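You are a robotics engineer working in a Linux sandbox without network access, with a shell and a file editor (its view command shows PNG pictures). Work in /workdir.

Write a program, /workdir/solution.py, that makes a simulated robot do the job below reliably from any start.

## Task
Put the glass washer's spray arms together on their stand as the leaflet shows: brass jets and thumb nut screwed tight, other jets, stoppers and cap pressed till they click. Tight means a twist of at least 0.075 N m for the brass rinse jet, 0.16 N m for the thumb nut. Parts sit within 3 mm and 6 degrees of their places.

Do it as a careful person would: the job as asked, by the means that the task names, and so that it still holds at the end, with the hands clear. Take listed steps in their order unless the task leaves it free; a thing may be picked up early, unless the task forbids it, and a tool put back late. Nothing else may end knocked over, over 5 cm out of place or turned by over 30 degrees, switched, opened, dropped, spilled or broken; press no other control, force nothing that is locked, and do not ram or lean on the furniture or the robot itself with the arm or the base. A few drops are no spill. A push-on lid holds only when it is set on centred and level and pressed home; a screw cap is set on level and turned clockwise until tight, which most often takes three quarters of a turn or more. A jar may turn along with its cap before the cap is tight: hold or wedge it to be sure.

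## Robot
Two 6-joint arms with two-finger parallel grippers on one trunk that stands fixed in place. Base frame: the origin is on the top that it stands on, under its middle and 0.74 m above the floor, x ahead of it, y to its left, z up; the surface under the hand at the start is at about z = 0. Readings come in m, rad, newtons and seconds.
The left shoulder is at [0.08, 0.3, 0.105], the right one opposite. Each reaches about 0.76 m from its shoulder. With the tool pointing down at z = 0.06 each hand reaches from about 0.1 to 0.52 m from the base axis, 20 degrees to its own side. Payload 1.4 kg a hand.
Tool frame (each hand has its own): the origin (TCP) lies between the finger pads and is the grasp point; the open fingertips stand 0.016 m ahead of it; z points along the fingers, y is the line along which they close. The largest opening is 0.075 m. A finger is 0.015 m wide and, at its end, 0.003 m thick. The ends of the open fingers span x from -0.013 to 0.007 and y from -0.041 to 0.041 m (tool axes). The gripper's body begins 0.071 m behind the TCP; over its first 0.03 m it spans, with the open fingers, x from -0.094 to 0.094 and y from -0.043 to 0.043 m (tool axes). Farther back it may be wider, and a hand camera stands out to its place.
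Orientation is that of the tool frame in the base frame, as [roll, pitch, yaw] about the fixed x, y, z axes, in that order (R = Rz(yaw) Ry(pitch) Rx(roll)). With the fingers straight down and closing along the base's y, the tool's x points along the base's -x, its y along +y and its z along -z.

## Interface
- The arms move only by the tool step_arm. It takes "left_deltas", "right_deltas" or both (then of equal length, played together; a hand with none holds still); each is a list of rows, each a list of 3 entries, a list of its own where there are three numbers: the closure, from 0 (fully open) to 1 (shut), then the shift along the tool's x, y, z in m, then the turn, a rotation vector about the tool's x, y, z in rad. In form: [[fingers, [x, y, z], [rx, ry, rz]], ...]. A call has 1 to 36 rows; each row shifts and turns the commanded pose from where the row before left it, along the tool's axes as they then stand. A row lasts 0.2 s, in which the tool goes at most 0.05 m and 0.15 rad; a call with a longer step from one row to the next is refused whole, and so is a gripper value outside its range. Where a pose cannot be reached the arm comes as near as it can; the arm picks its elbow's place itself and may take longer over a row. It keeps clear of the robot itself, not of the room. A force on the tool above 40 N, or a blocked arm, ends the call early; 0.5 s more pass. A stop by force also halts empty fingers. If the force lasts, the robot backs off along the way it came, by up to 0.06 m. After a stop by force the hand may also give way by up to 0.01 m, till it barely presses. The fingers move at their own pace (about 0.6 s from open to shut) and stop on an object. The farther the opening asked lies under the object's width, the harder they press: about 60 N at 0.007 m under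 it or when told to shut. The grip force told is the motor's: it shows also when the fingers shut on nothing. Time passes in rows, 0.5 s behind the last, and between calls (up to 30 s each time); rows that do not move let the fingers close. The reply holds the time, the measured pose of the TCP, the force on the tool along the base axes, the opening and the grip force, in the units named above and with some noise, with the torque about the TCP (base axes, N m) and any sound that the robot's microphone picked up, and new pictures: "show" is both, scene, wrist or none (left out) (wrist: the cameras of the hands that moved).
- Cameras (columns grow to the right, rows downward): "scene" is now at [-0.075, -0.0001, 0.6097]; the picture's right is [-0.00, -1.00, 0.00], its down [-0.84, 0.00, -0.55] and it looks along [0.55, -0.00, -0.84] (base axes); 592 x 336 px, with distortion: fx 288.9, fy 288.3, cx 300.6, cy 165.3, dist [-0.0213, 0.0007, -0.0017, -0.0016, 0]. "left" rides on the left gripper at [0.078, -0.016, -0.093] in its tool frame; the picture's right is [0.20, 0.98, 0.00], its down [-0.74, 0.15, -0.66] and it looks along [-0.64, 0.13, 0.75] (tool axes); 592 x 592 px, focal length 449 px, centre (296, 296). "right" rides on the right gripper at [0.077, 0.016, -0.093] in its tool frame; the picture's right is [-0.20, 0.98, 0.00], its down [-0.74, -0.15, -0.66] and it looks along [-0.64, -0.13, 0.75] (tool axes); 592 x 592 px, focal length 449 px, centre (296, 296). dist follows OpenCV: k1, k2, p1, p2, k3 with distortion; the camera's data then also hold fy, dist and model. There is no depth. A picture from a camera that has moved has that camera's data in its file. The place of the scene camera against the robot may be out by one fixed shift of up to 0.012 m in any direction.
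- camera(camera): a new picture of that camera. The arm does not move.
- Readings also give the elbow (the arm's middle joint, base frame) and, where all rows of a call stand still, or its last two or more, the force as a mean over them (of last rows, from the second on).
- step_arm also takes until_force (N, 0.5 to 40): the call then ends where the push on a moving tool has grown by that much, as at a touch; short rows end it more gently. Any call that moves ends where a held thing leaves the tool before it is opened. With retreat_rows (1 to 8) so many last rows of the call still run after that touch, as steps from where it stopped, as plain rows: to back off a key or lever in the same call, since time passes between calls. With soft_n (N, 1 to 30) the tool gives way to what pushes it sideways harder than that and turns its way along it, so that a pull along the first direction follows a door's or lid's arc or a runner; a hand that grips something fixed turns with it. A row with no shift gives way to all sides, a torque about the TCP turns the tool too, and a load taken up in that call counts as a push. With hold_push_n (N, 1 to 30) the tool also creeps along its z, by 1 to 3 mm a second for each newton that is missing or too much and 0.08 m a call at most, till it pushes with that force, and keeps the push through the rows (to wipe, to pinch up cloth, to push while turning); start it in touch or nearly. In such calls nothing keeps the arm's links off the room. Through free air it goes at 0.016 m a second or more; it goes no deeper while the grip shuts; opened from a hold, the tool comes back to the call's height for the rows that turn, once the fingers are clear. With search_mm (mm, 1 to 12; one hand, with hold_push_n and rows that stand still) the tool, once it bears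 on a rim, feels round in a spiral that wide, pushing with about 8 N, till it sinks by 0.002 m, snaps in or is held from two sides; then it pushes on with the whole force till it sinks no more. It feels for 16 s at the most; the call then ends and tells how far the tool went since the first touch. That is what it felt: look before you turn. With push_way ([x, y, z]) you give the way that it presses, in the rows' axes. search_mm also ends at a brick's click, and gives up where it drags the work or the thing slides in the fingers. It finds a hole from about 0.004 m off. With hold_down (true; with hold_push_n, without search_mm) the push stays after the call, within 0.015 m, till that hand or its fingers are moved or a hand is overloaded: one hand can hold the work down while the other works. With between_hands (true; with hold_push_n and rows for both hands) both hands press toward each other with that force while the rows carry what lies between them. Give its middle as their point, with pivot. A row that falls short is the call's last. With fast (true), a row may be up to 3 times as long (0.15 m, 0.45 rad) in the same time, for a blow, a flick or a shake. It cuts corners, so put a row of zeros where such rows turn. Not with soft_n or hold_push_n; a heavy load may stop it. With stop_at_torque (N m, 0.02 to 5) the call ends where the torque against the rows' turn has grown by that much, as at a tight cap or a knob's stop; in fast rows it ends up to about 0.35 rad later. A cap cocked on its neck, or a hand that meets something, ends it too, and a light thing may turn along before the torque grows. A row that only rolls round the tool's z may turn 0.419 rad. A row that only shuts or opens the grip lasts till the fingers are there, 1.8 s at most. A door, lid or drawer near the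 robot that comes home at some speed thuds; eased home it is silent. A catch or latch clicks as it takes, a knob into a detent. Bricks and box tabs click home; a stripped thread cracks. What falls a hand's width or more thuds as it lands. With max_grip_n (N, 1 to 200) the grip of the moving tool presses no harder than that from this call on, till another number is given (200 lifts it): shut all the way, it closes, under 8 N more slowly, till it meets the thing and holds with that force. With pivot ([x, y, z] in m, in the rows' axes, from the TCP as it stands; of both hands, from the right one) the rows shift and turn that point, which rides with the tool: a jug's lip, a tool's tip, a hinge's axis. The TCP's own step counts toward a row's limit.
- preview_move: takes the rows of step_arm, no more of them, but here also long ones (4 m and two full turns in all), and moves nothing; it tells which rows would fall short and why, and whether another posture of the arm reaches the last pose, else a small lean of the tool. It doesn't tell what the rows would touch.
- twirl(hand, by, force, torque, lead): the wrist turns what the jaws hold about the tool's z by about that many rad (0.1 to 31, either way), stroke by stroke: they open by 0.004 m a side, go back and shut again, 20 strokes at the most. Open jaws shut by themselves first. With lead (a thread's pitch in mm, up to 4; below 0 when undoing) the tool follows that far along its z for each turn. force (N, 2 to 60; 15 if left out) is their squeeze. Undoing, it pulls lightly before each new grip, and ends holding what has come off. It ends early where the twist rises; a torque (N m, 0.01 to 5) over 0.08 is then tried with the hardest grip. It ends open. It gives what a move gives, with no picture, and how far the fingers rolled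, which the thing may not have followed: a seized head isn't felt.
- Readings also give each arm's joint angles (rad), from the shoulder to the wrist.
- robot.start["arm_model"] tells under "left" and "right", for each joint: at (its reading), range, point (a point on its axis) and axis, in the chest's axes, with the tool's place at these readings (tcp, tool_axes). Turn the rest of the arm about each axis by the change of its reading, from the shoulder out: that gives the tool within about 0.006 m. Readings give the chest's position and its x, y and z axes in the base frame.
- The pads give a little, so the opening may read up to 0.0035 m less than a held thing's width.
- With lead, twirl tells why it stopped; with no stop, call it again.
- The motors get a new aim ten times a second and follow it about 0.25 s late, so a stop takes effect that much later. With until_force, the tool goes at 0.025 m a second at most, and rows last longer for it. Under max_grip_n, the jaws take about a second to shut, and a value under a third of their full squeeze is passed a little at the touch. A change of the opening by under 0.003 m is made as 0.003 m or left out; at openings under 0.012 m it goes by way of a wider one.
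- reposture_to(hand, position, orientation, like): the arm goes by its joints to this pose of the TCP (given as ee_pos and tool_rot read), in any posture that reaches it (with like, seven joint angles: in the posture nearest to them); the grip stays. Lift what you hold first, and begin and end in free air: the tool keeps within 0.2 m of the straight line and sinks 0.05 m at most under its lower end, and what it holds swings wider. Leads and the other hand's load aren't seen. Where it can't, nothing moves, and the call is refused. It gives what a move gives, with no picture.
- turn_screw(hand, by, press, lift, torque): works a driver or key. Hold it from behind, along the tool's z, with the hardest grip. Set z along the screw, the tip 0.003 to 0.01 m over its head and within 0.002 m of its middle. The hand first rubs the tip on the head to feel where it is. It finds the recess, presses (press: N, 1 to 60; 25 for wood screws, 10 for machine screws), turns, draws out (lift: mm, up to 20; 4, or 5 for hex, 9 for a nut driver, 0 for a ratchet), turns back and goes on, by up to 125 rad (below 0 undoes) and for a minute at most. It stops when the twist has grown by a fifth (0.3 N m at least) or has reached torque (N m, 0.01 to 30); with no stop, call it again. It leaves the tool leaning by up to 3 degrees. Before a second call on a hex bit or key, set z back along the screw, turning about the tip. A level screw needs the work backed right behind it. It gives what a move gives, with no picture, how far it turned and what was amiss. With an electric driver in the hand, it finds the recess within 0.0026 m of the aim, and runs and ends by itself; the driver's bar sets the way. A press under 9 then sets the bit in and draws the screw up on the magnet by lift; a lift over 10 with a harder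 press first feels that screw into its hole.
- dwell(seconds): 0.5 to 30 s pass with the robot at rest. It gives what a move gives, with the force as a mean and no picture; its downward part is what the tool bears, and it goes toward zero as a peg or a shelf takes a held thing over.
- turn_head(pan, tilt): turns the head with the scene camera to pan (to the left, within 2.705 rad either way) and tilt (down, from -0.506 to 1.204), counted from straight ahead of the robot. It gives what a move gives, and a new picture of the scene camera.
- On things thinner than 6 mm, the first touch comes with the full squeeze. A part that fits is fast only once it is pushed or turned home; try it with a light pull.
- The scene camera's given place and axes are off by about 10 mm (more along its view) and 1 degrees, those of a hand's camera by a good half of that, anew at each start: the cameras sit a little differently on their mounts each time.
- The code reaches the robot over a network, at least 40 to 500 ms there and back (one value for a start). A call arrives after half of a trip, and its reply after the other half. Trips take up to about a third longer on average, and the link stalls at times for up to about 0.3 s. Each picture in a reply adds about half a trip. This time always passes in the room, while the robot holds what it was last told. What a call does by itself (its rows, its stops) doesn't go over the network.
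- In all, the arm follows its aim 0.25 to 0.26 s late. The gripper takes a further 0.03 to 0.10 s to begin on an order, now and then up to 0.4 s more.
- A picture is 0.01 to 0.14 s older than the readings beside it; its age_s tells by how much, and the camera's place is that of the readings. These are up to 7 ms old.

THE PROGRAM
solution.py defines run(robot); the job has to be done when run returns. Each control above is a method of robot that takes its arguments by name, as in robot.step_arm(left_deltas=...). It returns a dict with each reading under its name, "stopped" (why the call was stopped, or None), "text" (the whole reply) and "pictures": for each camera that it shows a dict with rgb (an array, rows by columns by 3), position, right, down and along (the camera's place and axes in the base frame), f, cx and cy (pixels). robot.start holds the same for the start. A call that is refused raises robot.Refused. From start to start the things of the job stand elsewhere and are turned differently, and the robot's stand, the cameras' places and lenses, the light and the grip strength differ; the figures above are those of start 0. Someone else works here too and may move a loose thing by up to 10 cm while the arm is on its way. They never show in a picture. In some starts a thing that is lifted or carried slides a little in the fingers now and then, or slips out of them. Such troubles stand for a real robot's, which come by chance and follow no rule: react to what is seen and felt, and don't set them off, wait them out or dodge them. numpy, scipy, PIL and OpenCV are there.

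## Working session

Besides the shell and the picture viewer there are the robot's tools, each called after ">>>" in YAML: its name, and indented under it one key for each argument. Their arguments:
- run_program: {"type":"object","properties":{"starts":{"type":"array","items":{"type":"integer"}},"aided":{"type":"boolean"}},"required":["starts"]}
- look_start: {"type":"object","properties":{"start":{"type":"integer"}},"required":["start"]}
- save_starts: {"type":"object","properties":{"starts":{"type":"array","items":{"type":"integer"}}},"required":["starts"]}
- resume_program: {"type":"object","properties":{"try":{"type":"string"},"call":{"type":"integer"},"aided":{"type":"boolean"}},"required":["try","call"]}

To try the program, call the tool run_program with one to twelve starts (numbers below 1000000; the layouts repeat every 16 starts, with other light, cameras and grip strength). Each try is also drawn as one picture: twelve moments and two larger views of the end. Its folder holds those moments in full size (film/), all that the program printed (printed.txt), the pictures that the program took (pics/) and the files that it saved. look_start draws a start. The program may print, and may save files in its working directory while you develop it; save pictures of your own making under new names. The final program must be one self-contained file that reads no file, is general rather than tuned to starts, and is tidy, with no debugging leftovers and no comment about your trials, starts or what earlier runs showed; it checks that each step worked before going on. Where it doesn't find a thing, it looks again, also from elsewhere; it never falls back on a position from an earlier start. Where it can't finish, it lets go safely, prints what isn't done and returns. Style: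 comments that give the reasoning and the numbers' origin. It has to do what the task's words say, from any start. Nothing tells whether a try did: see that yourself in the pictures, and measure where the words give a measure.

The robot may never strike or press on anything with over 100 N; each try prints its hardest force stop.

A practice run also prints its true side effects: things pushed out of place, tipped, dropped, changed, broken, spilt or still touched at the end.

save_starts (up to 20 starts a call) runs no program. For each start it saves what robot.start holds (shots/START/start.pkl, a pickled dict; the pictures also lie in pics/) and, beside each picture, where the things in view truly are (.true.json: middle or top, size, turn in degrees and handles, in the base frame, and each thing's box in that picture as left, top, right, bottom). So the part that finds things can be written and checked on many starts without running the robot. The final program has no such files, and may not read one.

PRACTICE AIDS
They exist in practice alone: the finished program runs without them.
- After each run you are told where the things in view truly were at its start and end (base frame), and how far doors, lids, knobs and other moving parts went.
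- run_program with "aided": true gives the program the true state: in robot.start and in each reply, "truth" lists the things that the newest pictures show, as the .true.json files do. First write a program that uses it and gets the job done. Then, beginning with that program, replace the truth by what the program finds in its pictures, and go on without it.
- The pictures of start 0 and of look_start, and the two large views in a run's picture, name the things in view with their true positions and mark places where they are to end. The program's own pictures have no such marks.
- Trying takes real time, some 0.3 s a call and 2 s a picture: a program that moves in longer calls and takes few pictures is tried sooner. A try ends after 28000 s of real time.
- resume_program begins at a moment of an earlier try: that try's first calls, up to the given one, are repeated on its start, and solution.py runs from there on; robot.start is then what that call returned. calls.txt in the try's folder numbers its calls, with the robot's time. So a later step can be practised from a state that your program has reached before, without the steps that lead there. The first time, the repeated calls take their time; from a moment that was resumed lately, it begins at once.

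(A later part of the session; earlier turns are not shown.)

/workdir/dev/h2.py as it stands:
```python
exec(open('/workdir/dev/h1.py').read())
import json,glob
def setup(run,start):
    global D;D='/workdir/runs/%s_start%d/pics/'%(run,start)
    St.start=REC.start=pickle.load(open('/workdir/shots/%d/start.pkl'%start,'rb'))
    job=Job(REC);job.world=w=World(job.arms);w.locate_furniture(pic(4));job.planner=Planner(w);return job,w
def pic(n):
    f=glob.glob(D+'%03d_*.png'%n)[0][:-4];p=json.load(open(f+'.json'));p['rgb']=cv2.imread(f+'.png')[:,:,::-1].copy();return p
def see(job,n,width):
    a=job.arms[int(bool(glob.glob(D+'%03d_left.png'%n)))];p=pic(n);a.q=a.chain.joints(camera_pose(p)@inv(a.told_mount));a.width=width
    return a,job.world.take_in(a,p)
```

```bash
cd /workdir; cat src/80_job*
```

```text
# ---------------------------------------------------------------- the job

CLICK = 1.2 * MM  # how far a push fit sinks as it clicks


class Unfinished(Exception):
    """A part could not be put in its place."""


class Job(Hands):
    """The steps of the work. `trying` is the arm and pose of the present attempt, to be avoided if it fails;
    `stuck` is a part that is on its host but not home, and `screwed` is how far the present thread was turned."""

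    def __init__(self, robot):
        super().__init__(robot)
        self.planner = self.trying = self.stuck = None
        self.last_seen, self.screwed, self.searches, self.done = {}, 0, 0, []

    def grasp_for(self, arm, thing, after):
        """The best tool pose on a part, given what each hold costs later; the present attitude is a bit preferred."""
        poses = thing.pose @ holds(thing.kind)[2]
        cost = self.planner.taking(arm, thing) + after + .4 * norm(offset(poses, arm.pose)[..., 3:], axis=-1)
        if not np.isfinite(cost.min()):
            raise Setback(f'no hold on the {thing.kind.name} will do')
        best = np.unravel_index(cost.argmin(), cost.shape)
        self.trying = arm, poses[best]
        return holds(thing.kind)[2][best]

    def look_at(self, arm, thing):
        """The part as it turns out to lie in a new picture."""
        view = self.look(arm, thing.middle)
        least = .33 if thing.kind.long or thing.kind is SLEEVE else .42  # bare steel shows fewer of its edges
        found = [other for other in self.world.loose(thing.kind) if norm(other.middle - thing.middle) < .025
                 and other in view.fits and view.fits[other].score > least]
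        if not found:
            captive = thing.kind.long and self.on_spindle(thing.pose)
            if thing in self.world.slots and not captive and (self.world.in_view(view, thing) > .5 or not thing.score):
                self.world.forget(thing)
            raise Setback(f'no {thing.kind.name} shows there')
        found = min(found, key=lambda other: norm(other.middle - thing.middle))
        if found is not thing and found.pose[:3, 2] @ thing.pose[:3, 2] < .95:
            self.trying = None
            raise Setback(f'the {thing.kind.name} lies otherwise')
        return found

    def pick(self, arm, thing, after):
        """Looks at the part from just above it, since it may have been moved meanwhile, and grips it."""
        kind = thing.kind

        def over(height):
            """The grasp, raised till the pads are that far above the part, or above the spindle that it is on."""
            top = thing.dots[norm(thing.dots - thing.middle, axis=1) < .03, 2].max()
            if self.on_spindle(thing.pose):
                top, height = SPINDLE_TOP * MM, height / 2
            return raised(thing.pose @ hold, top + height - apply(thing.pose @ hold, PAD)[2])

        hold, self.last_seen[kind.proper] = self.grasp_for(arm, thing, after), thing.middle
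        for height in .03, .022, .022:
            self.travel(arm, over(height), kind.width + ROOM)
            thing = self.look_at(arm, thing)
            hold = self.grasp_for(arm, thing, after)
            miss = offset(over(height), arm.pose)
            if norm(miss[:2]) < 10 * MM and norm(miss[3:]) < .3:
                break
        goal = thing.pose @ hold
        self.world.forget(thing)
        arm.move(over(.013), raised(goal, .5 * MM), pace=.01)
        arm.settle(apply(goal, PAD), PAD, 2.2 * MM, 1.5 * MM)
        arm.grip(0)
        if not -4.5 * MM < arm.width - kind.width < 3 * MM:  # the pads give by up to 3.5 mm
            raise Setback(f'the fingers missed the {kind.name}')
        # The pads centre the part and turn its axis square to them.
        held = inv(arm.pose) @ thing.pose
        square = rot(np.cross(held[:3, 2], unit(held[:3, 2] * [1, 0, 1]))) @ held[:3, :3]
        gripped = apply(held, kind.grips[0] * UP) * [1, 0, 1]
        arm.held = Thing(kind, frame(square, gripped - kind.grips[0] * square[:, 2]))
        arm.held.doubt = spread((1, .15, 1), (.7, 3, 1 if kind.long else 8))

    def fetch(self, seat):
        """Picks up a part for this seat, and returns where to put it next."""
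        known = functools.partial(self.world.loose, seat.kind)
        if not known():
            self.survey()
        if not known() and seat.kind in self.last_seen:
            self.explore(known, self.last_seen[seat.kind], 6)
            if not known() and seat.kind.long and self.searches < 2:
                self.searches += 1
                self.world.locate_fallen(self.overview(), ON_SIDE[seat.kind], self.last_seen[seat.kind])
        if not known() and not self.explore(known):
            self.searches += 1
            raise (Setback if self.searches < 4 else Unfinished)(f'no {seat.kind.name} is to be seen')
        things, self.stuck = [self.stuck] if self.stuck in known() else known(), None
        if things[0].kind.fallen:
            return self.fetch_fallen(things[0])
        thing, cost, arm, after, goal = self.planner.choose(things, seat)
        shove = cost > AWKWARD and thing.score > .3 and not seat.kind.long and self.planner.shoving(thing)
        if shove:
            self.shove(thing, *shove)
            raise Setback(f'the {seat.kind.name} is hard to get at')
        if not arm:  # it, or what seems to be in the way, may have been seen wrongly
            self.explore(lambda: False, thing.middle, 2)
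            raise Setback(f'no hold on a {seat.kind.name} will do')
        self.pick(arm, thing, after)
        return goal

    def fetch_fallen(self, thing):
        """Picks up an arm that lies on its side, with a hand that leans little, and returns a rest for it."""
        after = (holds(thing.kind)[0][:, None] / (30 * DEG)) ** 2
        self.pick(min(self.arms, key=lambda arm: (self.planner.taking(arm, thing) + after).min()), thing, after)
        return self.planner.rests(thing.kind)[0]

    def shove(self, thing, arm, first, shift):
        """Pushes a part along the table with the finger tips."""
        self.trying, before = (arm, first), thing.middle
        fork, hidden = FORK * thing.kind.width, first[:3, 0] @ shift < 0  # by the fingers, unless they are open
        self.travel(arm, raised(first, .035), thing.kind.width + ROOM if hidden else fork)
        thing = self.look_at(arm, thing)
        first = nudge(first, np.r_[(thing.middle - before)[:2], 0, 0, 0, 0])
        arm.grip(fork)
        arm.move(raised(first, .012), first, pace=.008)
        arm.settle(apply(first, PAD), PAD, 2.5 * MM, 1.5 * MM)
        self.trying = None
        self.world.forget(thing)
        self.last_seen[thing.kind] = thing.middle + shift
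        arm.move(nudge(first, np.r_[shift, 0, 0, 0]), pace=.006)
        self.back_off(arm)
        arm.grip(.075)

    def aim(self, arm, seat, turn, rise):
        """The tool pose that has the held part this far above its seat, turned so about its axis."""
        return raised(seat.pose @ frame(rot(np.multiply.outer(turn, UP))), rise) @ inv(arm.held.pose)

    def short_of(self, arm, seat):
        """How far the held part still is above its seat."""
        return (arm.pose @ arm.held.pose - seat.pose)[2, 3]

    def best_turn(self, arm, seat):
        """The cost of putting the held part on this seat, its turn there, and the height at which to let go."""
        turns = np.array([0, np.pi]) if seat.kind.long else np.arange(48) * 7.5 * DEG
        cost, rises = self.planner.putting(arm, seat, self.aim(arm, seat, turns, 0))
        return cost.min(), turns[cost.argmin()], rises[cost.argmin()]

    def bring(self, arm, seat):
        """Brings the held part over its seat. Returns its turn there and the height at which to let go."""
        for surveyed in False, True:
            cost, turn, rise = self.best_turn(arm, seat)
            if not np.isfinite(cost):
                raise Setback('this hold will not do')
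            self.trying = arm, self.aim(arm, seat, turn, 0)
            self.travel(arm, self.aim(arm, seat, turn, seat.clear + HOVER))
            axis, fits = arm.held.pose[:3, 2], self.look(arm).fits
            if axis @ arm.held.pose[:3, 2] < np.cos(20 * DEG):
                raise Setback(f'the {seat.kind.name} has turned in the fingers')
            if surveyed or any(fits[host].score > .38 and fits[host].all_round > .15
                               for host in (self.world.stand, seat.host) if host in fits):
                return turn, rise
            self.survey()

    def over_tip(self, arm, seat, turn):
        """Lowers the held part a little way over the spindle's tip: too little to press hard if it is caught on top."""
        arm.move(self.aim(arm, seat, turn, seat.clear + 5 * MM), pace=.008)
        arm.settle(apply(seat.pose, (seat.clear + 5 * MM) * UP), arm.held.pose[:3, 3], 2 * MM, 3 * MM, 2)
        arm.move(self.aim(arm, seat, turn, seat.clear - 12 * MM), pace=.008)
        if self.short_of(arm, seat) > seat.clear - 4 * MM:
            raise Setback(f'the {seat.kind.name} misses the spindle')

    def thread_in(self, arm, seat, turn, rise, push=0):
        """Lines the held part up just over its seat and lowers it till it is that far above it. Returns its turn."""
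        gap = 3 * MM
        arm.move(self.aim(arm, seat, turn, seat.depth + gap), pace=.008)
        for _ in range(3):
            # The shoulder alone closes the gap, on a slightly slanting arc.
            point = arm.held.pose[:3, 3]
            rate = (lever(arm.pose[:3, :3] @ point) @ arm.chain.rates(arm.q)[1])[:3, 1]
            arm.settle(apply(seat.pose, seat.depth * UP) + rate / rate[2] * gap, point, .75 * MM, 1.5 * MM)
            self.look(arm)
            miss = apply(arm.pose, arm.held.pose[:3, 3]) - apply(seat.pose, seat.depth * UP)
            if norm(miss - rate / rate[2] * miss[2]) < 1.1 * MM:
                break
        inside = arm.angles - np.eye(6)[1] * (miss[2] + 2 * MM) / rate[2]
        arm.go([inside, *arm.way(arm.pose_at(inside), self.aim(arm, seat, turn, rise))], .005, free=False, push=push)
        if self.short_of(arm, seat) > seat.depth - 2.5 * MM and not seat.kind.long:
            turn -= self.turn_on(arm, seat, turn, 60 * DEG, 6)  # with all joints moving, a chamfer can steer the hand
        if self.short_of(arm, seat) > seat.depth - 2.5 * MM:
            raise Setback(f'the {seat.kind.name} does not go on')
        return turn

    def turn_on(self, arm, seat, turn, angle, push):
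        """Pushes the held part down and turns it clockwise by as much of the angle as the hold allows."""
        angles = np.arange(0, angle + .1, .1)
        poses = self.aim(arm, seat, turn - angles, self.short_of(arm, seat))
        cost = self.planner.stroking(arm, seat, poses, self.world.obstacles(seat.pose[:3, 3]))[0]
        last = np.cumprod(np.isfinite(cost)).sum() - 2
        if last < 2 or arm.follow(arm.angles_for(poses[1:last + 1]), .04, free=False, push=push):
            return 0
        return angles[last]

    def let_go(self, arm, seat, turn, away=None):
        """Leaves the part on its seat, and checks that it isn't caught on the way."""
        world, thing = self.world, Thing(seat.kind, seat.pose @ frame(rot(turn * UP)))
        if seat.how == 'screw':
            thing.pose = raised(thing.pose, self.short_of(arm, seat))
        arm.let_go(.8 * ROOM)
        world.loosen(world.stand, spread((1, 1, 0), (0, 0, .4)))
        world.attach(thing, seat.host, spread((.3, .3, 1), (.4, .4, .6)))
        self.back_off(arm, away)
        view = self.look(arm)
        score = view.fits[thing].score if thing in view.fits else 0
        if seat.how == 'slip':
            doubt, others = spread((.7, .7, 2), 2), world.in_front(view, thing.middle, seat.kind.radius, thing)
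            poses = list(raised(thing.pose, np.arange(5 * MM, seat.depth + 4 * MM, 5 * MM)))
            if seat.kind.long and score < .45:  # it may lie beside its fork, or on top of the ears, 11 mm up
                poses += [raised(thing.pose @ frame(rot(yaw * DEG * UP)), height)
                          for yaw in range(-35, 36, 7) for height in (0, 11 * MM)]
            fit = max((view.find(seat.kind, M, doubt, 4, others) for M in poses), key=lambda fit: fit.score)
            astray = offset(fit.pose, seat.pose @ frame(rot(turn * UP)))
            if fit.score > max(score + .15, .36 if seat.kind.long else .5) and (
                    astray[2] > 3.5 * MM or seat.kind.long and abs(astray[5]) > 4 * DEG):
                world.forget(thing)
                self.stuck = world.enter(Thing(seat.kind, fit.pose), doubt)
                raise Setback(f'the {seat.kind.name} is caught short of its place')
        return thing

    @staticmethod
    def back_off(arm, away=None):
        """Takes the open hand straight up from a part, as far as the arm can."""
        away = raised(arm.pose, .025) if away is None else away
        path = arm.angles_for(nudge(arm.pose, np.outer(np.linspace(0, 1, 12)[1:], offset(away, arm.pose))))
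        path = path[np.cumprod(arm.chain.slack(path) > .012) > 0]
        if len(path):
            arm.follow(path)

    def rest(self, arm, seat):
        """Sets the part down on the table, to be taken anew. A fallen arm is let go askew and topples flat."""
        cost, goal, pose = self.planner.setting_down(arm, seat)
        if not np.isfinite(cost):
            raise Setback('this hold will not do')
        self.trying = arm, goal
        self.travel(arm, raised(goal, HOVER))
        self.look(arm)
        arm.move(arm.grounded(goal), pace=.005, free=False, push=2)
        if (arm.pose - arm.grounded(arm.pose))[2, 3] > 6 * MM:
            raise Setback(f'something is under the {seat.kind.name}')
        self.last_seen[seat.kind.proper] = pose[:3, 3]
        if seat.kind.fallen:  # it leans on the lower finger, which is drawn out along itself
            arm.let_go(2 * ROOM)
            self.back_off(arm, arm.pose @ frame(p=-.05 * UP))
        else:
            arm.let_go(ROOM)
            self.world.enter(Thing(seat.kind, pose), spread((3, 3, .5), (1, 1, 8)))
            self.back_off(arm)
        self.look(arm, pose[:3, 3])

    def slip(self, arm, seat):
        """Slips the part over the spindle, whose shoulder is the narrow place."""
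        turn, rise = self.bring(arm, seat)
        top = arm.pose
        self.over_tip(arm, seat, turn)
        turn = self.thread_in(arm, seat, turn, max(rise, seat.depth - 9 * MM))
        if self.short_of(arm, seat) > rise + 3 * MM:
            arm.move(self.aim(arm, seat, turn, rise), pace=.008, free=False)
        return self.let_go(arm, seat, turn, raised(top, -5 * MM))

    def press(self, arm, seat):
        """Presses the part home till it clicks: a jet takes about 16 N and a stopper about 22.

        The wash arm tips by 4 degrees under a push on its end, which cocks a stopper that is held. So what doesn't
        click between the fingers is let go, and pressed with their shut tips. But a part that has slid, or tilted by
        more than that, is caught on a rim and could fall off, so the fingers keep it for a new attempt.
        """
        turn, _ = self.bring(arm, seat)
        arm.heard = ''
        turn = self.thread_in(arm, seat, turn, 0)
        if not arm.clicks(arm.held.pose[:3, 3], 22, 28):
            axis = arm.held.pose[:3, 2]
            self.look(arm)
            if self.short_of(arm, seat) > 4 * MM or axis @ arm.held.pose[:3, 2] < np.cos(5 * DEG):
                raise Setback(f'the {seat.kind.name} does not go on')
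            thing, R = Thing(seat.kind, raised(seat.pose, CLICK)), arm.pose[:3, :3]
            arm.let_go(.8 * ROOM)
            self.stuck = self.world.enter(thing, spread((.7, .7, 2), 2))
            tip = PAD + np.array([np.clip(-30 * R[2, 0], -5.5, 5.5), 0, 5]) * MM  # their lowest edge, if they lean
            top = apply(thing.pose, seat.kind.height * UP)
            arm.move(frame(R, top + 5 * MM * UP - R @ tip))
            arm.grip(0)
            arm.settle(top + 3 * MM * UP, tip, 1.5 * MM, 1.5 * MM)
            arm.move(frame(R, top - R @ tip), pace=.005, free=False)
            if not arm.clicks(tip, 27, 32, 37, 42, 47):
                raise Setback(f'the {seat.kind.name} does not click')
            self.world.forget(thing)
        return self.let_go(arm, seat, turn)

    def screw(self, arm, seat):
        """Sets the part on its thread, and starts it with up to half a turn."""
        turn = self.thread_in(arm, seat, self.bring(arm, seat)[0], 3 * MM, 4)
        self.screwed = self.turn_on(arm, seat, turn, np.pi, 3)
        return self.let_go(arm, seat, turn - self.screwed)

    @staticmethod
    def swing(arm, seat, pose, first, last):
        """The joint angles as a pose of the tool goes clockwise about a seat's axis, from one angle to another."""
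        turns = np.linspace(first, last, int(abs(last - first) / .1) + 2)[1:]
        return arm.angles_for(seat.pose @ frame(rot(np.outer(-turns, UP))) @ inv(seat.pose) @ pose)

    def stroke(self, arm, thing, seat, sweep):
        """Grips the part, turns it and lets go. Tells whether it was tight.

        The pads slip before the thread can take harm. Near its end the turn goes by steps, each with a check: the
        twist read is the true one plus up to 0.1 N m of friction, and a tight hexagon pries the fingers apart.
        """
        turns, tight, squeeze = THREADS[seat.kind]
        arm.grip(0, squeeze)
        try:
            if arm.width < 10 * MM:  # the bare thread is 8 mm thick
                self.world.forget(thing)
                self.last_seen[seat.kind] = seat.pose[:3, 3] * [1, 1, 0]
                raise Setback(f'the {seat.kind.name} is not on its thread')
            if abs(arm.width - seat.kind.width) > 4 * MM:
                raise Setback(f'the fingers missed the {seat.kind.name}')
            pose, narrowest, done = arm.pose, arm.width, 0
            arm.held = Thing(seat.kind, inv(pose) @ seat.pose)
            while done < sweep - .01:
                slack = (turns - .2) * 2 * np.pi - self.screwed
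                step = min(sweep - done, max(slack, 20 * DEG))
                push = 3 * (self.screwed < 4)  # till the thread has caught
                arm.go(self.swing(arm, seat, pose, done, done + step), .04, free=False, push=push, twist=.3)
                done, self.screwed, narrowest = done + step, self.screwed + step, min(narrowest, arm.width)
                if slack < .5 and (arm.torque[2] > tight + .13 or arm.width > narrowest + 1.3 * MM):
                    return True
        finally:
            arm.let_go(ROOM)

    def tighten(self, thing, seat):
        """Turns a part on its thread stroke by stroke, till it is felt to be tight."""
        arm, start, sweep = self.planner.strokes(thing, seat)
        self.trying, place = (arm, start), inv(seat.pose) @ start
        self.travel(arm, raised(start, .022), seat.kind.width + ROOM)
        self.look(arm)
        start = seat.pose @ place
        arm.move(raised(start, .013), start, pace=.01)
        self.world.loosen(thing, spread((0, 0, 4), (0, 0, 30)))
        while self.screwed < (THREADS[seat.kind][0] + 3) * 2 * np.pi:
            arm.settle(apply(start, PAD), PAD, 1.5 * MM, 1.5 * MM)
            if self.stroke(arm, thing, seat, sweep):
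                thing.pose = frame(thing.pose[:3, :3], seat.pose[:3, 3])
                self.world.loosen(self.world.stand, spread((1, 1, 0), (0, 0, 1)))
                self.back_off(arm)
                self.look(arm)
                return
            arm.go(self.swing(arm, seat, start, sweep, 0), .04, fast=True)
        raise Unfinished(f'the {seat.kind.name} does not come tight')

    def recover(self):
        """Keeps a part that is still held. An empty hand opens, backs off and looks what has become of its part."""
        arm = self.busy
        self.planner.failures += [self.trying] * bool(self.trying)
        self.trying = None
        if arm.held and arm.width > arm.held.kind.width - 6 * MM:
            return
        lost, place = arm.held, apply(arm.pose, PAD)
        shut = arm.opening == 0
        if shut:
            arm.let_go(2 * ROOM)
        if place[2] < .03 or shut:
            self.back_off(arm)
        self.look(arm, place, 1)
        if lost:
            self.last_seen[lost.kind.proper] = place * [1, 1, 0]
            self.survey()

    def mount(self, seat):
        """Gets one part onto this seat, by way of rests if need be. A hold that fails three times is given up."""
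        goal, thing, tries, trouble, self.searches = seat, None, 0, None, 0
        for _ in range(50):
            try:
                if trouble:
                    self.recover()
                self.trying = trouble = None
                if thing not in self.world.built:
                    if not self.busy.held:
                        goal, tries = self.fetch(seat), 0
                    tries += 1
                    if tries > 3:
                        goal = self.rest_for(self.busy)
                    thing = getattr(self, goal.how)(self.busy, goal)
                if thing and seat.how == 'screw':
                    self.tighten(thing, seat)
                if thing:
                    self.done.append(seat.kind)
                    return thing
            except (Setback, self.robot.Refused, np.linalg.LinAlgError) as setback:
                print('Trying again:', setback)
                trouble = setback
        raise Unfinished(trouble or f'no hold on the {seat.kind.name} will do')

    def rest_for(self, arm):
        """The rest that suits the present hold best; an upright one is preferred."""
        rests = self.planner.rests(arm.held.kind)
        return min(rests, key=lambda rest: self.planner.setting_down(arm, rest)[0] + 2 * (rest is not rests[0]))

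    def assemble(self):
        """The leaflet's steps in their order. The heights (mm) are those of the collar, the forks and the nipples."""
        self.begin()
        self.planner, stand = Planner(self.world), self.world.stand

        def on_spindle(kind, z, turn=0):
            depth, clear = SPINDLE_SHOULDER - z, SPINDLE_TOP - z
            return self.mount(Seat(kind, 'slip', stand, (0, 0, z), depth, clear, rot(turn * UP)))

        def in_pairs(kind, how, host, x, z, depth):
            for end in 1, -1:
                self.mount(Seat(kind, how, host, (end * x, 0, z), depth, depth))

        on_spindle(RING, 26.8)
        wash_arm = on_spindle(WASH_ARM, 37.8)
        for kind, x in zip((BLUE_JET, BLUE_JET, ORANGE_JET), WASH_NIPPLES):
            in_pairs(kind, 'press', wash_arm, x, 18.2, 8.6)
        in_pairs(STOPPER, 'press', wash_arm, END_HOLE, 8.5, 9)
        on_spindle(SLEEVE, 63)
        on_spindle(RING, 85.8)
        rinse_arm = on_spindle(RINSE_ARM, 94.3, np.pi / 2)
        for x in RINSE_NIPPLES:
            in_pairs(BRASS_JET, 'screw', rinse_arm, x, 16.8, 8)
        on_spindle(RING, 113.3)
        self.mount(Seat(NUT, 'screw', stand, (0, 0, SPINDLE_SHOULDER), *[SPINDLE_TOP - SPINDLE_SHOULDER] * 2))
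        self.mount(Seat(CAP, 'press', stand, (0, 0, SPINDLE_TOP - 9), 9, 9))

    def leave(self):
        """Sets down what is still held, and takes the hand out of the way."""
        arm = self.busy
        for _ in range(3):
            with contextlib.suppress(Setback, self.robot.Refused):
                if arm.held:
                    self.rest(arm, self.rest_for(arm))
                return self.travel(arm, PARKED)


def run(robot):
    job = Job(robot)
    try:
        job.assemble()
    except (Unfinished, Setback, robot.Refused) as trouble:
        left = [f'{count - job.done.count(kind)} {kind.name}' for kind, count in INVENTORY.items()
                if job.done.count(kind) < count]
        print(f'Not finished: {trouble}. Not in place: {", ".join(left)}.')
    else:
        print('All parts are in place, clicked in or screwed tight.')
    if job.busy:
        job.leave()
```

```bash
cd /workdir; nproc; for d in runs/039_* runs/042_* runs/038_* runs/037_*; do [ -d $d/pics ] || continue; echo "$d calls=$(wc -l < $d/calls.txt) pics=$(ls $d/pics | grep -c -v json) last: $(tail -1 $d/calls.txt | cut -c1-40) first=$(ls -tr --time-style=+%H:%M -l $d/pics | sed -n 2p | awk '{print $6}') end=$(ls -t --time-style=+%H:%M -l $d/pics | sed -n 2p | awk '{print $6}')"; done; ls runs | tail -20
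```

```text
2
runs/039_start112 calls=644 pics=114 last: 644 1944.5 s step_arm first=00:00 end=00:00
runs/039_start115 calls=884 pics=171 last: 884 2577.5 s step_arm first=00:00 end=00:00
runs/039_start116 calls=928 pics=160 last: 928 2646.3 s step_arm first=00:00 end=00:00
runs/039_start121 calls=916 pics=173 last: 916 2604.4 s step_arm first=00:00 end=00:00
runs/042_start113 calls=754 pics=130 last: 754 2063.3 s step_arm first=00:00 end=00:00
runs/042_start114 calls=705 pics=181 last: 705 2460.7 s step_arm first=00:00 end=00:00
runs/042_start117 calls=816 pics=144 last: 816 2287.9 s step_arm first=00:00 end=00:00
runs/042_start120 calls=256 pics=113 last: 256 1354.2 s step_arm first=00:00 end=00:00
runs/038_start108 calls=839 pics=167 last: 839 2653.8 s step_arm first=00:00 end=00:00
runs/038_start109 calls=762 pics=139 last: 762 2146.5 s step_arm first=00:00 end=00:00
runs/038_start110 calls=905 pics=177 last: 905 2474.2 s step_arm first=00:00 end=00:00
runs/038_start111 calls=706 pics=125 last: 706 2161.8 s step_arm first=00:00 end=00:00
runs/037_start107 calls=285 pics=18 last: 285 751.7 s step_arm first=00:00 end=00:00
034_start98
035_start103
035_start105
035_start106
035_start107
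036_start107
037_start107
038_start108
038_start109
038_start110
038_start111
039_start112
039_start115
039_start116
039_start121
040_start115
042_start113
042_start114
042_start117
042_start120
```

```bash
cd /workdir; diff <(cat tmp/src_final2/*.py) <(cat src/*.py)
```

```text
194a195,211
> class Moved:
>     """A shape at another pose."""
> 
>     def __init__(self, shape, pose):
>         self.shape, self.pose, self.back, self.corners = shape, pose, inv(pose), apply(pose, shape.corners)
> 
>     def edges(self, eye, step):
>         points, ways = self.shape.edges(apply(self.back, eye), step)
>         return apply(self.pose, points), ways @ self.back[:3, :3]
> 
>     def hides(self, points, rays):
>         return self.shape.hides(apply(self.back, points), rays @ self.pose[:3, :3])
> 
>     def dots(self, step):
>         return apply(self.pose, self.shape.dots(step))
> 
> 
270c287,288
<     A two-way part is the same upside down.
---
>     A two-way part is the same upside down. An arm that has fallen on its side is a kind of its own, since it takes
>     quite another grip; `proper` is the kind that it really is.
275c293
<         self.two_way = two_way
---
>         self.two_way, self.proper, self.fallen = two_way, self, False
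303a322,331
> def on_side(arm):
>     """The arm on the rim of its hub with its underside towards +y, to be held by the hub's faces above the bore."""
>     radius, height = arm.shapes[0].profile.max(0)
>     pose = frame(rot(np.pi / 2 * EX), (0, height / 2, radius))
>     kind = Part(arm.name, [Moved(shape, pose) for shape in arm.shapes], height / MM,
>                 2 * radius / MM - np.array([7, 5]), weight=arm.weight)
>     kind.proper, kind.fallen = arm, True
>     return kind
> 
> 
365a394
> ON_SIDE = {arm: on_side(arm) for arm in (WASH_ARM, RINSE_ARM)}
1035,1036c1064,1065
<         return [thing for thing in self.things
<                 if isinstance(thing.kind, Part) and kind in (None, thing.kind) and thing not in self.built]
---
>         return [thing for thing in self.things if isinstance(thing.kind, Part) and thing not in self.built
>                 and kind in (None, thing.kind, thing.kind.proper)]
1116,1119c1145,1146
<     def sweep(view, body):
<         """Tries a large thing all over its end of the table, in a picture of the scene camera."""
<         xs, ys, yaws = ZONES[body]
<         places = np.array(list(itertools.product(np.arange(*xs, 6 * MM), np.arange(*ys, 6 * MM), [0])))
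---
>     def likeliest(view, body, places, yaws):
>         """For each of these turns the pose at one of these places that matches best; the best of all first."""
1121c1148
<         for R in rot(np.outer(np.arange(*yaws, 3) * DEG, UP)):
---
>         for R in rot(np.outer(yaws, UP)):
1124c1151
<             merit = view.match(points, ways, frame(R, places), 1) / len(points)
---
>             merit = view.match(points, ways, frame(R, places), 1) / max(len(points), 1)
1125a1153,1159
>         return [M for _, M in sorted(found, key=lambda pair: -pair[0])]
> 
>     @staticmethod
>     def sweep(view, body):
>         """Tries a large thing all over its end of the table, in a picture of the scene camera."""
>         xs, ys, yaws = ZONES[body]
>         places = np.array(list(itertools.product(np.arange(*xs, 6 * MM), np.arange(*ys, 6 * MM), [0])))
1127c1161
<                 for _, M in sorted(found, key=lambda pair: -pair[0])[:5]]
---
>                 for M in World.likeliest(view, body, places, np.arange(*yaws, 3) * DEG)[:5]]
1205c1239
<         def tried(slide, swing, handicap):
---
>         def tried(slide, swing, handicap, spin=0):
1207c1241
<             swung = arm.pose @ frame(R, PAD - R @ PAD) @ held.pose
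---
>             swung = arm.pose @ frame(R, PAD - R @ PAD) @ held.pose @ frame(rot(spin * DEG * UP))
1211a1246,1248
>         if held.kind.long and max(entry[0] for entry in fits) < .48:  # an arm's round hub can roll between the pads
>             rolling = spread((1.5, .2, 1.5), (.5, 2, .5)) + np.outer(*[np.r_[0, 0, 0, held.pose[:3, 2]] * 3 * DEG] * 2)
>             fits += [tried(rolling, 0, .05, spin) for spin in range(-24, 25, 8)]
1250c1287
<         if any(thing and thing.kind is kind for thing in self.built + [arm.held for arm in self.arms]):
---
>         if any(thing and thing.kind.proper is kind for thing in self.built + [arm.held for arm in self.arms]):
1252c1289
<         guesses = [thing for thing in self.loose() if thing.kind is kind or not thing.kind.long]
---
>         guesses = [thing for thing in self.loose() if thing.kind.proper is kind or not thing.kind.long]
1267c1304
<                 if other.kind is kind or norm(other.middle - thing.middle) < .012:
---
>                 if other.kind.proper is kind or norm(other.middle - thing.middle) < .012:
1271a1309,1329
>     def locate_fallen(self, picture, kind, near):
>         """Tries an arm on its side all about the place where it fell, in a picture of the scene camera."""
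>         view, doubt = self.head_view(picture), spread((5, 5, 5), (4, 4, 2))
>         places = np.mgrid[-.15:.15:6 * MM, -.15:.15:6 * MM, :1].reshape(3, -1).T + near * [1, 1, 0]
>         places[:, 2] = self.floor(places)
>         fits = [view.fit(kind, M, doubt, reaches=(3, 2, 2), gap=2)
>                 for M in self.likeliest(view, kind, places, np.arange(0, 360, 3) * DEG)[:16]]
>         best = max(fits, key=lambda fit: fit.score)
>         if best.score > .3:
>             self.observe(view, self.enter(Thing(kind, best.pose), doubt))
> 
>     def refit_fallen(self, view, thing):
>         """Only a close picture tells to which side the nipples of a fallen arm point."""
>         doubt, others = spread((6, 6, 4), (4, 4, 2)), self.in_front(view, thing.middle, thing.kind.radius, thing)
>         best = max((view.find(thing.kind, thing.pose @ frame(rot(turn * UP), x * EX), doubt, 5, others)
>                     for turn in (0, np.pi) for x in (-.012, 0, .012)), key=lambda fit: fit.score)
>         if best.score > view.fits[thing].score + .04:
>             self.forget(thing)
>             thing = self.enter(Thing(thing.kind, best.pose), doubt)
>             view.fits[thing] = self.observe(view, thing)
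> 
1409c1467,1471
<             if not self.loose(kind):
---
>             for thing in self.loose(ON_SIDE[kind]):
>                 if thing in view.fits:
>                     self.refit_fallen(view, thing)
>             if all(thing.kind.fallen and not (thing in view.fits and view.fits[thing].score > .42)
>                    for thing in self.loose(kind)):
1599a1662
> TOPPLE = 35 * DEG  # an arm on the rim of its hub falls over from a lean of 26 to 28 degrees on
1729c1792,1793
<         (tips, extra), places = self.tips(rest), rest.pose @ frame(rot(np.outer(SPINS, UP)))
---
>         (tips, extra), kind = self.tips(rest), rest.kind
>         places = rest.pose @ frame(rot(np.outer(SPINS, UP)) @ rot(-TOPPLE * kind.fallen * EX))
1732a1797,1799
>         if kind.long:  # its ends reach beyond the bare spot
>             about = cKDTree(np.vstack([self.world.obstacles(rest.pose[:3, 3], detail=0), ROBOT.dots]))
>             cost = cost + 6 * np.maximum(0, 1 - about.query(apply(places, kind.few_dots))[0].min(1) / .05) ** 2
1835c1902,1903
<             if thing in self.world.slots and (self.world.in_view(view, thing) > .5 or not thing.score):
---
>             captive = thing.kind.long and self.on_spindle(thing.pose)
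>             if thing in self.world.slots and not captive and (self.world.in_view(view, thing) > .5 or not thing.score):
1855c1923
<         hold, self.last_seen[kind] = self.grasp_for(arm, thing, after), thing.middle
---
>         hold, self.last_seen[kind.proper] = self.grasp_for(arm, thing, after), thing.middle
1883a1952,1954
>             if not known() and seat.kind.long and self.searches < 2:
>                 self.searches += 1
>                 self.world.locate_fallen(self.overview(), ON_SIDE[seat.kind], self.last_seen[seat.kind])
1886c1957
<             raise (Setback if self.searches < 3 else Unfinished)(f'no {seat.kind.name} is to be seen')
---
>             raise (Setback if self.searches < 4 else Unfinished)(f'no {seat.kind.name} is to be seen')
1887a1959,1960
>         if things[0].kind.fallen:
>             return self.fetch_fallen(things[0])
1898a1972,1977
>     def fetch_fallen(self, thing):
>         """Picks up an arm that lies on its side, with a hand that leans little, and returns a rest for it."""
>         after = (holds(thing.kind)[0][:, None] / (30 * DEG)) ** 2
>         self.pick(min(self.arms, key=lambda arm: (self.planner.taking(arm, thing) + after).min()), thing, after)
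>         return self.planner.rests(thing.kind)[0]
> 
1986c2065
<         """Leaves the part on its seat, and checks that it isn't caught higher up."""
---
>         """Leaves the part on its seat, and checks that it isn't caught on the way."""
1998,2000c2077,2084
<             fit = max((view.find(seat.kind, raised(thing.pose, height), doubt, 4, others)
<                        for height in np.arange(5 * MM, seat.depth + 4 * MM, 5 * MM)), key=lambda fit: fit.score)
<             if fit.score > max(score + .15, .5) and (fit.pose - seat.pose)[2, 3] > 3 * MM:
---
>             poses = list(raised(thing.pose, np.arange(5 * MM, seat.depth + 4 * MM, 5 * MM)))
>             if seat.kind.long and score < .45:  # it may lie beside its fork, or on top of the ears, 11 mm up
>                 poses += [raised(thing.pose @ frame(rot(yaw * DEG * UP)), height)
>                           for yaw in range(-35, 36, 7) for height in (0, 11 * MM)]
>             fit = max((view.find(seat.kind, M, doubt, 4, others) for M in poses), key=lambda fit: fit.score)
>             astray = offset(fit.pose, seat.pose @ frame(rot(turn * UP)))
>             if fit.score > max(score + .15, .36 if seat.kind.long else .5) and (
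>                     astray[2] > 3.5 * MM or seat.kind.long and abs(astray[5]) > 4 * DEG):
2003c2087
<                 raise Setback(f'the {seat.kind.name} is caught above its place')
---
>                 raise Setback(f'the {seat.kind.name} is caught short of its place')
2016c2100
<         """Sets the part down on the table, to be taken anew."""
---
>         """Sets the part down on the table, to be taken anew. A fallen arm is let go askew and topples flat."""
2026,2028c2110,2117
<         arm.let_go(ROOM)
<         self.last_seen[seat.kind] = self.world.enter(Thing(seat.kind, pose), spread((3, 3, .5), (1, 1, 8))).middle
<         self.back_off(arm)
---
>         self.last_seen[seat.kind.proper] = pose[:3, 3]
>         if seat.kind.fallen:  # it leans on the lower finger, which is drawn out along itself
>             arm.let_go(2 * ROOM)
>             self.back_off(arm, arm.pose @ frame(p=-.05 * UP))
>         else:
>             arm.let_go(ROOM)
>             self.world.enter(Thing(seat.kind, pose), spread((3, 3, .5), (1, 1, 8)))
>             self.back_off(arm)
2082c2171
<     def stroke(self, arm, seat, sweep):
---
>     def stroke(self, arm, thing, seat, sweep):
2090a2180,2183
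>             if arm.width < 10 * MM:  # the bare thread is 8 mm thick
>                 self.world.forget(thing)
>                 self.last_seen[seat.kind] = seat.pose[:3, 3] * [1, 1, 0]
>                 raise Setback(f'the {seat.kind.name} is not on its thread')
2117c2210
<             if self.stroke(arm, seat, sweep):
---
>             if self.stroke(arm, thing, seat, sweep):
2141c2234
<             self.last_seen[lost.kind] = place * [1, 1, 0]
---
>             self.last_seen[lost.kind.proper] = place * [1, 1, 0]
2152c2245
<                 if not thing:
---
>                 if thing not in self.world.built:
```

```bash
cd /workdir; cat dev/tail.py; echo ------; cat dev/exp.py; echo ------; sed -n 40,75p runs/042_start120/calls.txt | cut -c1-80; head -12 runs/042_start120/printed.txt; cat dev/k54.py; ls shots | tr '\n' ' '
```

```text
# ---- development only
import pickle,io,time,os,sys,traceback
np.set_printoptions(suppress=True,linewidth=200,precision=2)
G=globals();KEEP=True
class Pk(pickle.Pickler):
    def persistent_id(s,o):
        if isinstance(o,Rec): return 'robot'
        if isinstance(o,(type,Body)):
            for n,x in G.items():
                if x is o and (isinstance(o,Body) or o.__module__==Body.__module__): return n
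class Un(pickle.Unpickler):
    def persistent_load(s,n): return REC if n=='robot' else G[n]
class Rec:
    def __init__(s,robot): s.robot,s.start,s.Refused,s.n,s.log,s.t=robot,robot.start,robot.Refused,0,[],0
    def __getattr__(s,n):
        def f(**k):
            if s.t>3600: raise RuntimeError('dev time cap')
            r=getattr(s.robot,n)(**k);s.n+=1;s.t=r.get('time',s.t);s.log.append((n,k,r))
            if r.get('stopped'): say('STOPPED',n,r['stopped'])
            for key in r:
                if 'heard' in key or 'out of reach' in key: say('  >>',key,r[key])
            return r
        return f
def say(*a): print('[%d %.0fs c%.0f]'%(REC.n,REC.t,time.process_time()),*a,file=LOG,flush=True)
def save(job,name):
    with open('ck_%d_%s.pkl'%(REC.n,name.replace(' ','_')),'wb') as f: Pk(f).dump((job,REC.n,REC.start))
def load(path):
    job,REC.n,REC.start=Un(open(path,'rb')).load();return job
def overlay(v,things,k=1,gap=5):
    im=cv2.resize((255*(v.rgb[:,:,::-1]/255.)**.75).astype(np.uint8),None,fx=k,fy=k,interpolation=cv2.INTER_CUBIC)
    for t,col,oth in things:
        for p in v.draw(*v.edges(t.kind,t.pose,gap,oth),t.pose)[1]: cv2.circle(im,tuple((((p+.5)*k-.5)*8).astype(int)),7,col,-1,cv2.LINE_AA,3)
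    return np.ascontiguousarray(im[::-1,::-1])
def nm(t): return getattr(t.kind,'name',None) or [n for n,x in G.items() if x is t.kind][0]
def desc(t): return '%s(%d,%d,%d t%d s%.2f)'%(nm(t),*t.middle*1000,np.degrees(np.arccos(np.clip(t.pose[2,2],-1,1))),t.score)
SC=np.array([1000]*3+[57.3]*3)
_look=Hands.look
def look(self,arm,*a,**k):
    p0=arm.pose_at(arm.angles);a0=arm.angles;before=set(self.world.things);v=_look(self,arm,*a,**k);w=self.world
    o='look %s d=%s'%(arm.hand[0],(offset(arm.pose_at(a0),p0)*SC).round(1))+' '+' '.join('%s:%.2f/%.2f'%(nm(t)[:5],f.score,f.all_round) for t,f in v.fits.items() if f.score and t.kind.radius>.05)
    if arm.held: h=arm.held;o+=' HELD %.2f p%s ax%s'%(h.score,(h.pose[:3,3]*1000).round(1),(h.pose[:3,2]).round(3))
    o+=''.join(' +'+desc(t) for t in w.things if t not in before)+''.join(' -'+desc(t) for t in before if t not in w.slots)
    say(o);free=v.free;v.free=np.ones_like(free)
    L=[(t,(0,255,0) if isinstance(t.kind,Part) else (0,0,255),w.in_front(v,t.middle,t.kind.radius,t)+arm.fingers()) for t in v.fits if t in w.slots]
    if arm.held: L.append((Thing(arm.held.kind,arm.pose@arm.held.pose),(0,255,255),arm.fingers()))
    im=overlay(v,L,1.5);v.free=free;cv2.putText(im,str(REC.n),(5,25),0,.9,(0,255,255),2);cv2.imwrite('v%03d.jpg'%REC.n,im);return v
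Hands.look=look
_follow=Arm.follow;MOVES=[]
def follow(self,path,pace=.015,free=True,**k):
    q=self.timed(path,pace,k.get('fast',False));b=self.bias;r=_follow(self,path,pace,free,**k)
    if free and not r: MOVES.append((REC.n,self.hand,q,self.angles,b))
    return r
Arm.follow=follow
real_run=run
def run(robot):
    global REC,LOG
    REC=Rec(robot);LOG=open('log.txt','w')
    try: experiment(REC)
    except Exception: traceback.print_exc(file=LOG);traceback.print_exc(limit=-2)
    finally:
        say('end');pickle.dump(MOVES,open('moves.pkl','wb'));pickle.dump((REC.start,[(n,k,{a:({c:{x:y for x,y in p.items() if x!='rgb' or KEEP} for c,p in b.items()} if a=='pictures' else b) for a,b in r.items()}) for n,k,r in REC.log]),open('log.pkl','wb'))
------
def experiment(robot): real_run(robot)
------
40 128.8 s camera
41 133.0 s step_arm
42 134.4 s step_arm
43 136.7 s step_arm
44 139.7 s step_arm
45 140.4 s reposture_to
46 141.4 s step_arm
47 143.6 s step_arm
48 143.7 s camera
49 153.6 s step_arm
50 154.3 s reposture_to
51 155.4 s turn_head
52 161.5 s turn_head
53 171.8 s step_arm
54 171.8 s camera
55 181.7 s step_arm
56 181.8 s camera
57 193.3 s step_arm
58 193.4 s camera
59 202.5 s step_arm
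60 202.5 s camera
61 212.7 s step_arm
62 212.8 s camera
63 217.4 s step_arm
64 217.4 s camera
65 223.0 s step_arm
66 226.4 s step_arm
67 226.5 s camera
68 233.7 s step_arm
69 233.7 s camera
70 241.0 s step_arm
71 241.2 s camera
72 250.1 s step_arm
73 250.2 s camera
74 260.4 s step_arm
75 260.5 s camera
Trying again: stopped in row 7 (left hand): the held thing left the tool; the commanded pose is now the measured one
Trying again: no wash arm is to be seen
Trying again: no wash arm is to be seen
Not finished: no wash arm is to be seen. Not in place: 2 ring, 1 wash arm, 1 sleeve, 1 rinse arm, 4 blue jet, 2 orange jet, 2 stopper, 4 brass jet, 1 thumb nut, 1 red cap.
exec(open('/workdir/dev/h2.py').read())
job,w=setup('042',120)
for n in sorted(int(f.split('/')[-1][:3]) for f in glob.glob(D+'0[01]*_left.png'))[1:]: a,v=see(job,n,.075)
p=pic(68);w.glance(p);print([desc(t) for t in w.loose() if t.kind.long])
t0=time.time();w.locate_fallen(p,ON_SIDE[WASH_ARM],np.array([.35,.27,0]));print(time.time()-t0)
t=w.loose(WASH_ARM)[0];hv=w.head_view(p);print(desc(t),t.pose[:3,0],t.pose[:3,1],w.observe(hv,t).score)
ims=[cv2.resize(overlay(hv,[(t,(0,255,0),())],4,3)[::-1,::-1][450:1050,550:1150],(592,592))]
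for n,wd in (72,.075),(64,.024):
    a,v=see(job,n,wd);print(n,v.fits[t].score if t in v.fits else None);w.search(v,t.middle,.06);t=w.loose(WASH_ARM)[0];print(desc(t),t.kind.fallen,t.pose[:3,0],t.pose[:3,1],v.fits[t].score)
    ims.append(overlay(v,[(t,(0,255,0),a.fingers())]))
cv2.imwrite('/workdir/tmp/m.jpg',np.hstack(ims))
for a in job.arms:
    after=(holds(t.kind)[0][:, None] / (30 * DEG)) ** 2;c=job.planner.taking(a,t)+after;i=np.unravel_index(c.argmin(),c.shape);print(a.hand,c.min(),holds(t.kind)[0][i[0]]/DEG,SPINS[i[1]]/DEG)
a.held=Thing(t.kind,inv(holds(t.kind)[2][i]));w.forget(t);r=job.planner.rests(t.kind)[0];print(job.planner.setting_down(a,r))
0 1 10 11 114 115 12 120 13 14 15 2 3 4 5 6 7 8 9 900 901 902 903 904 905 906 907 908 909 910 911 912 913 914 915 916 917 918 919 
```

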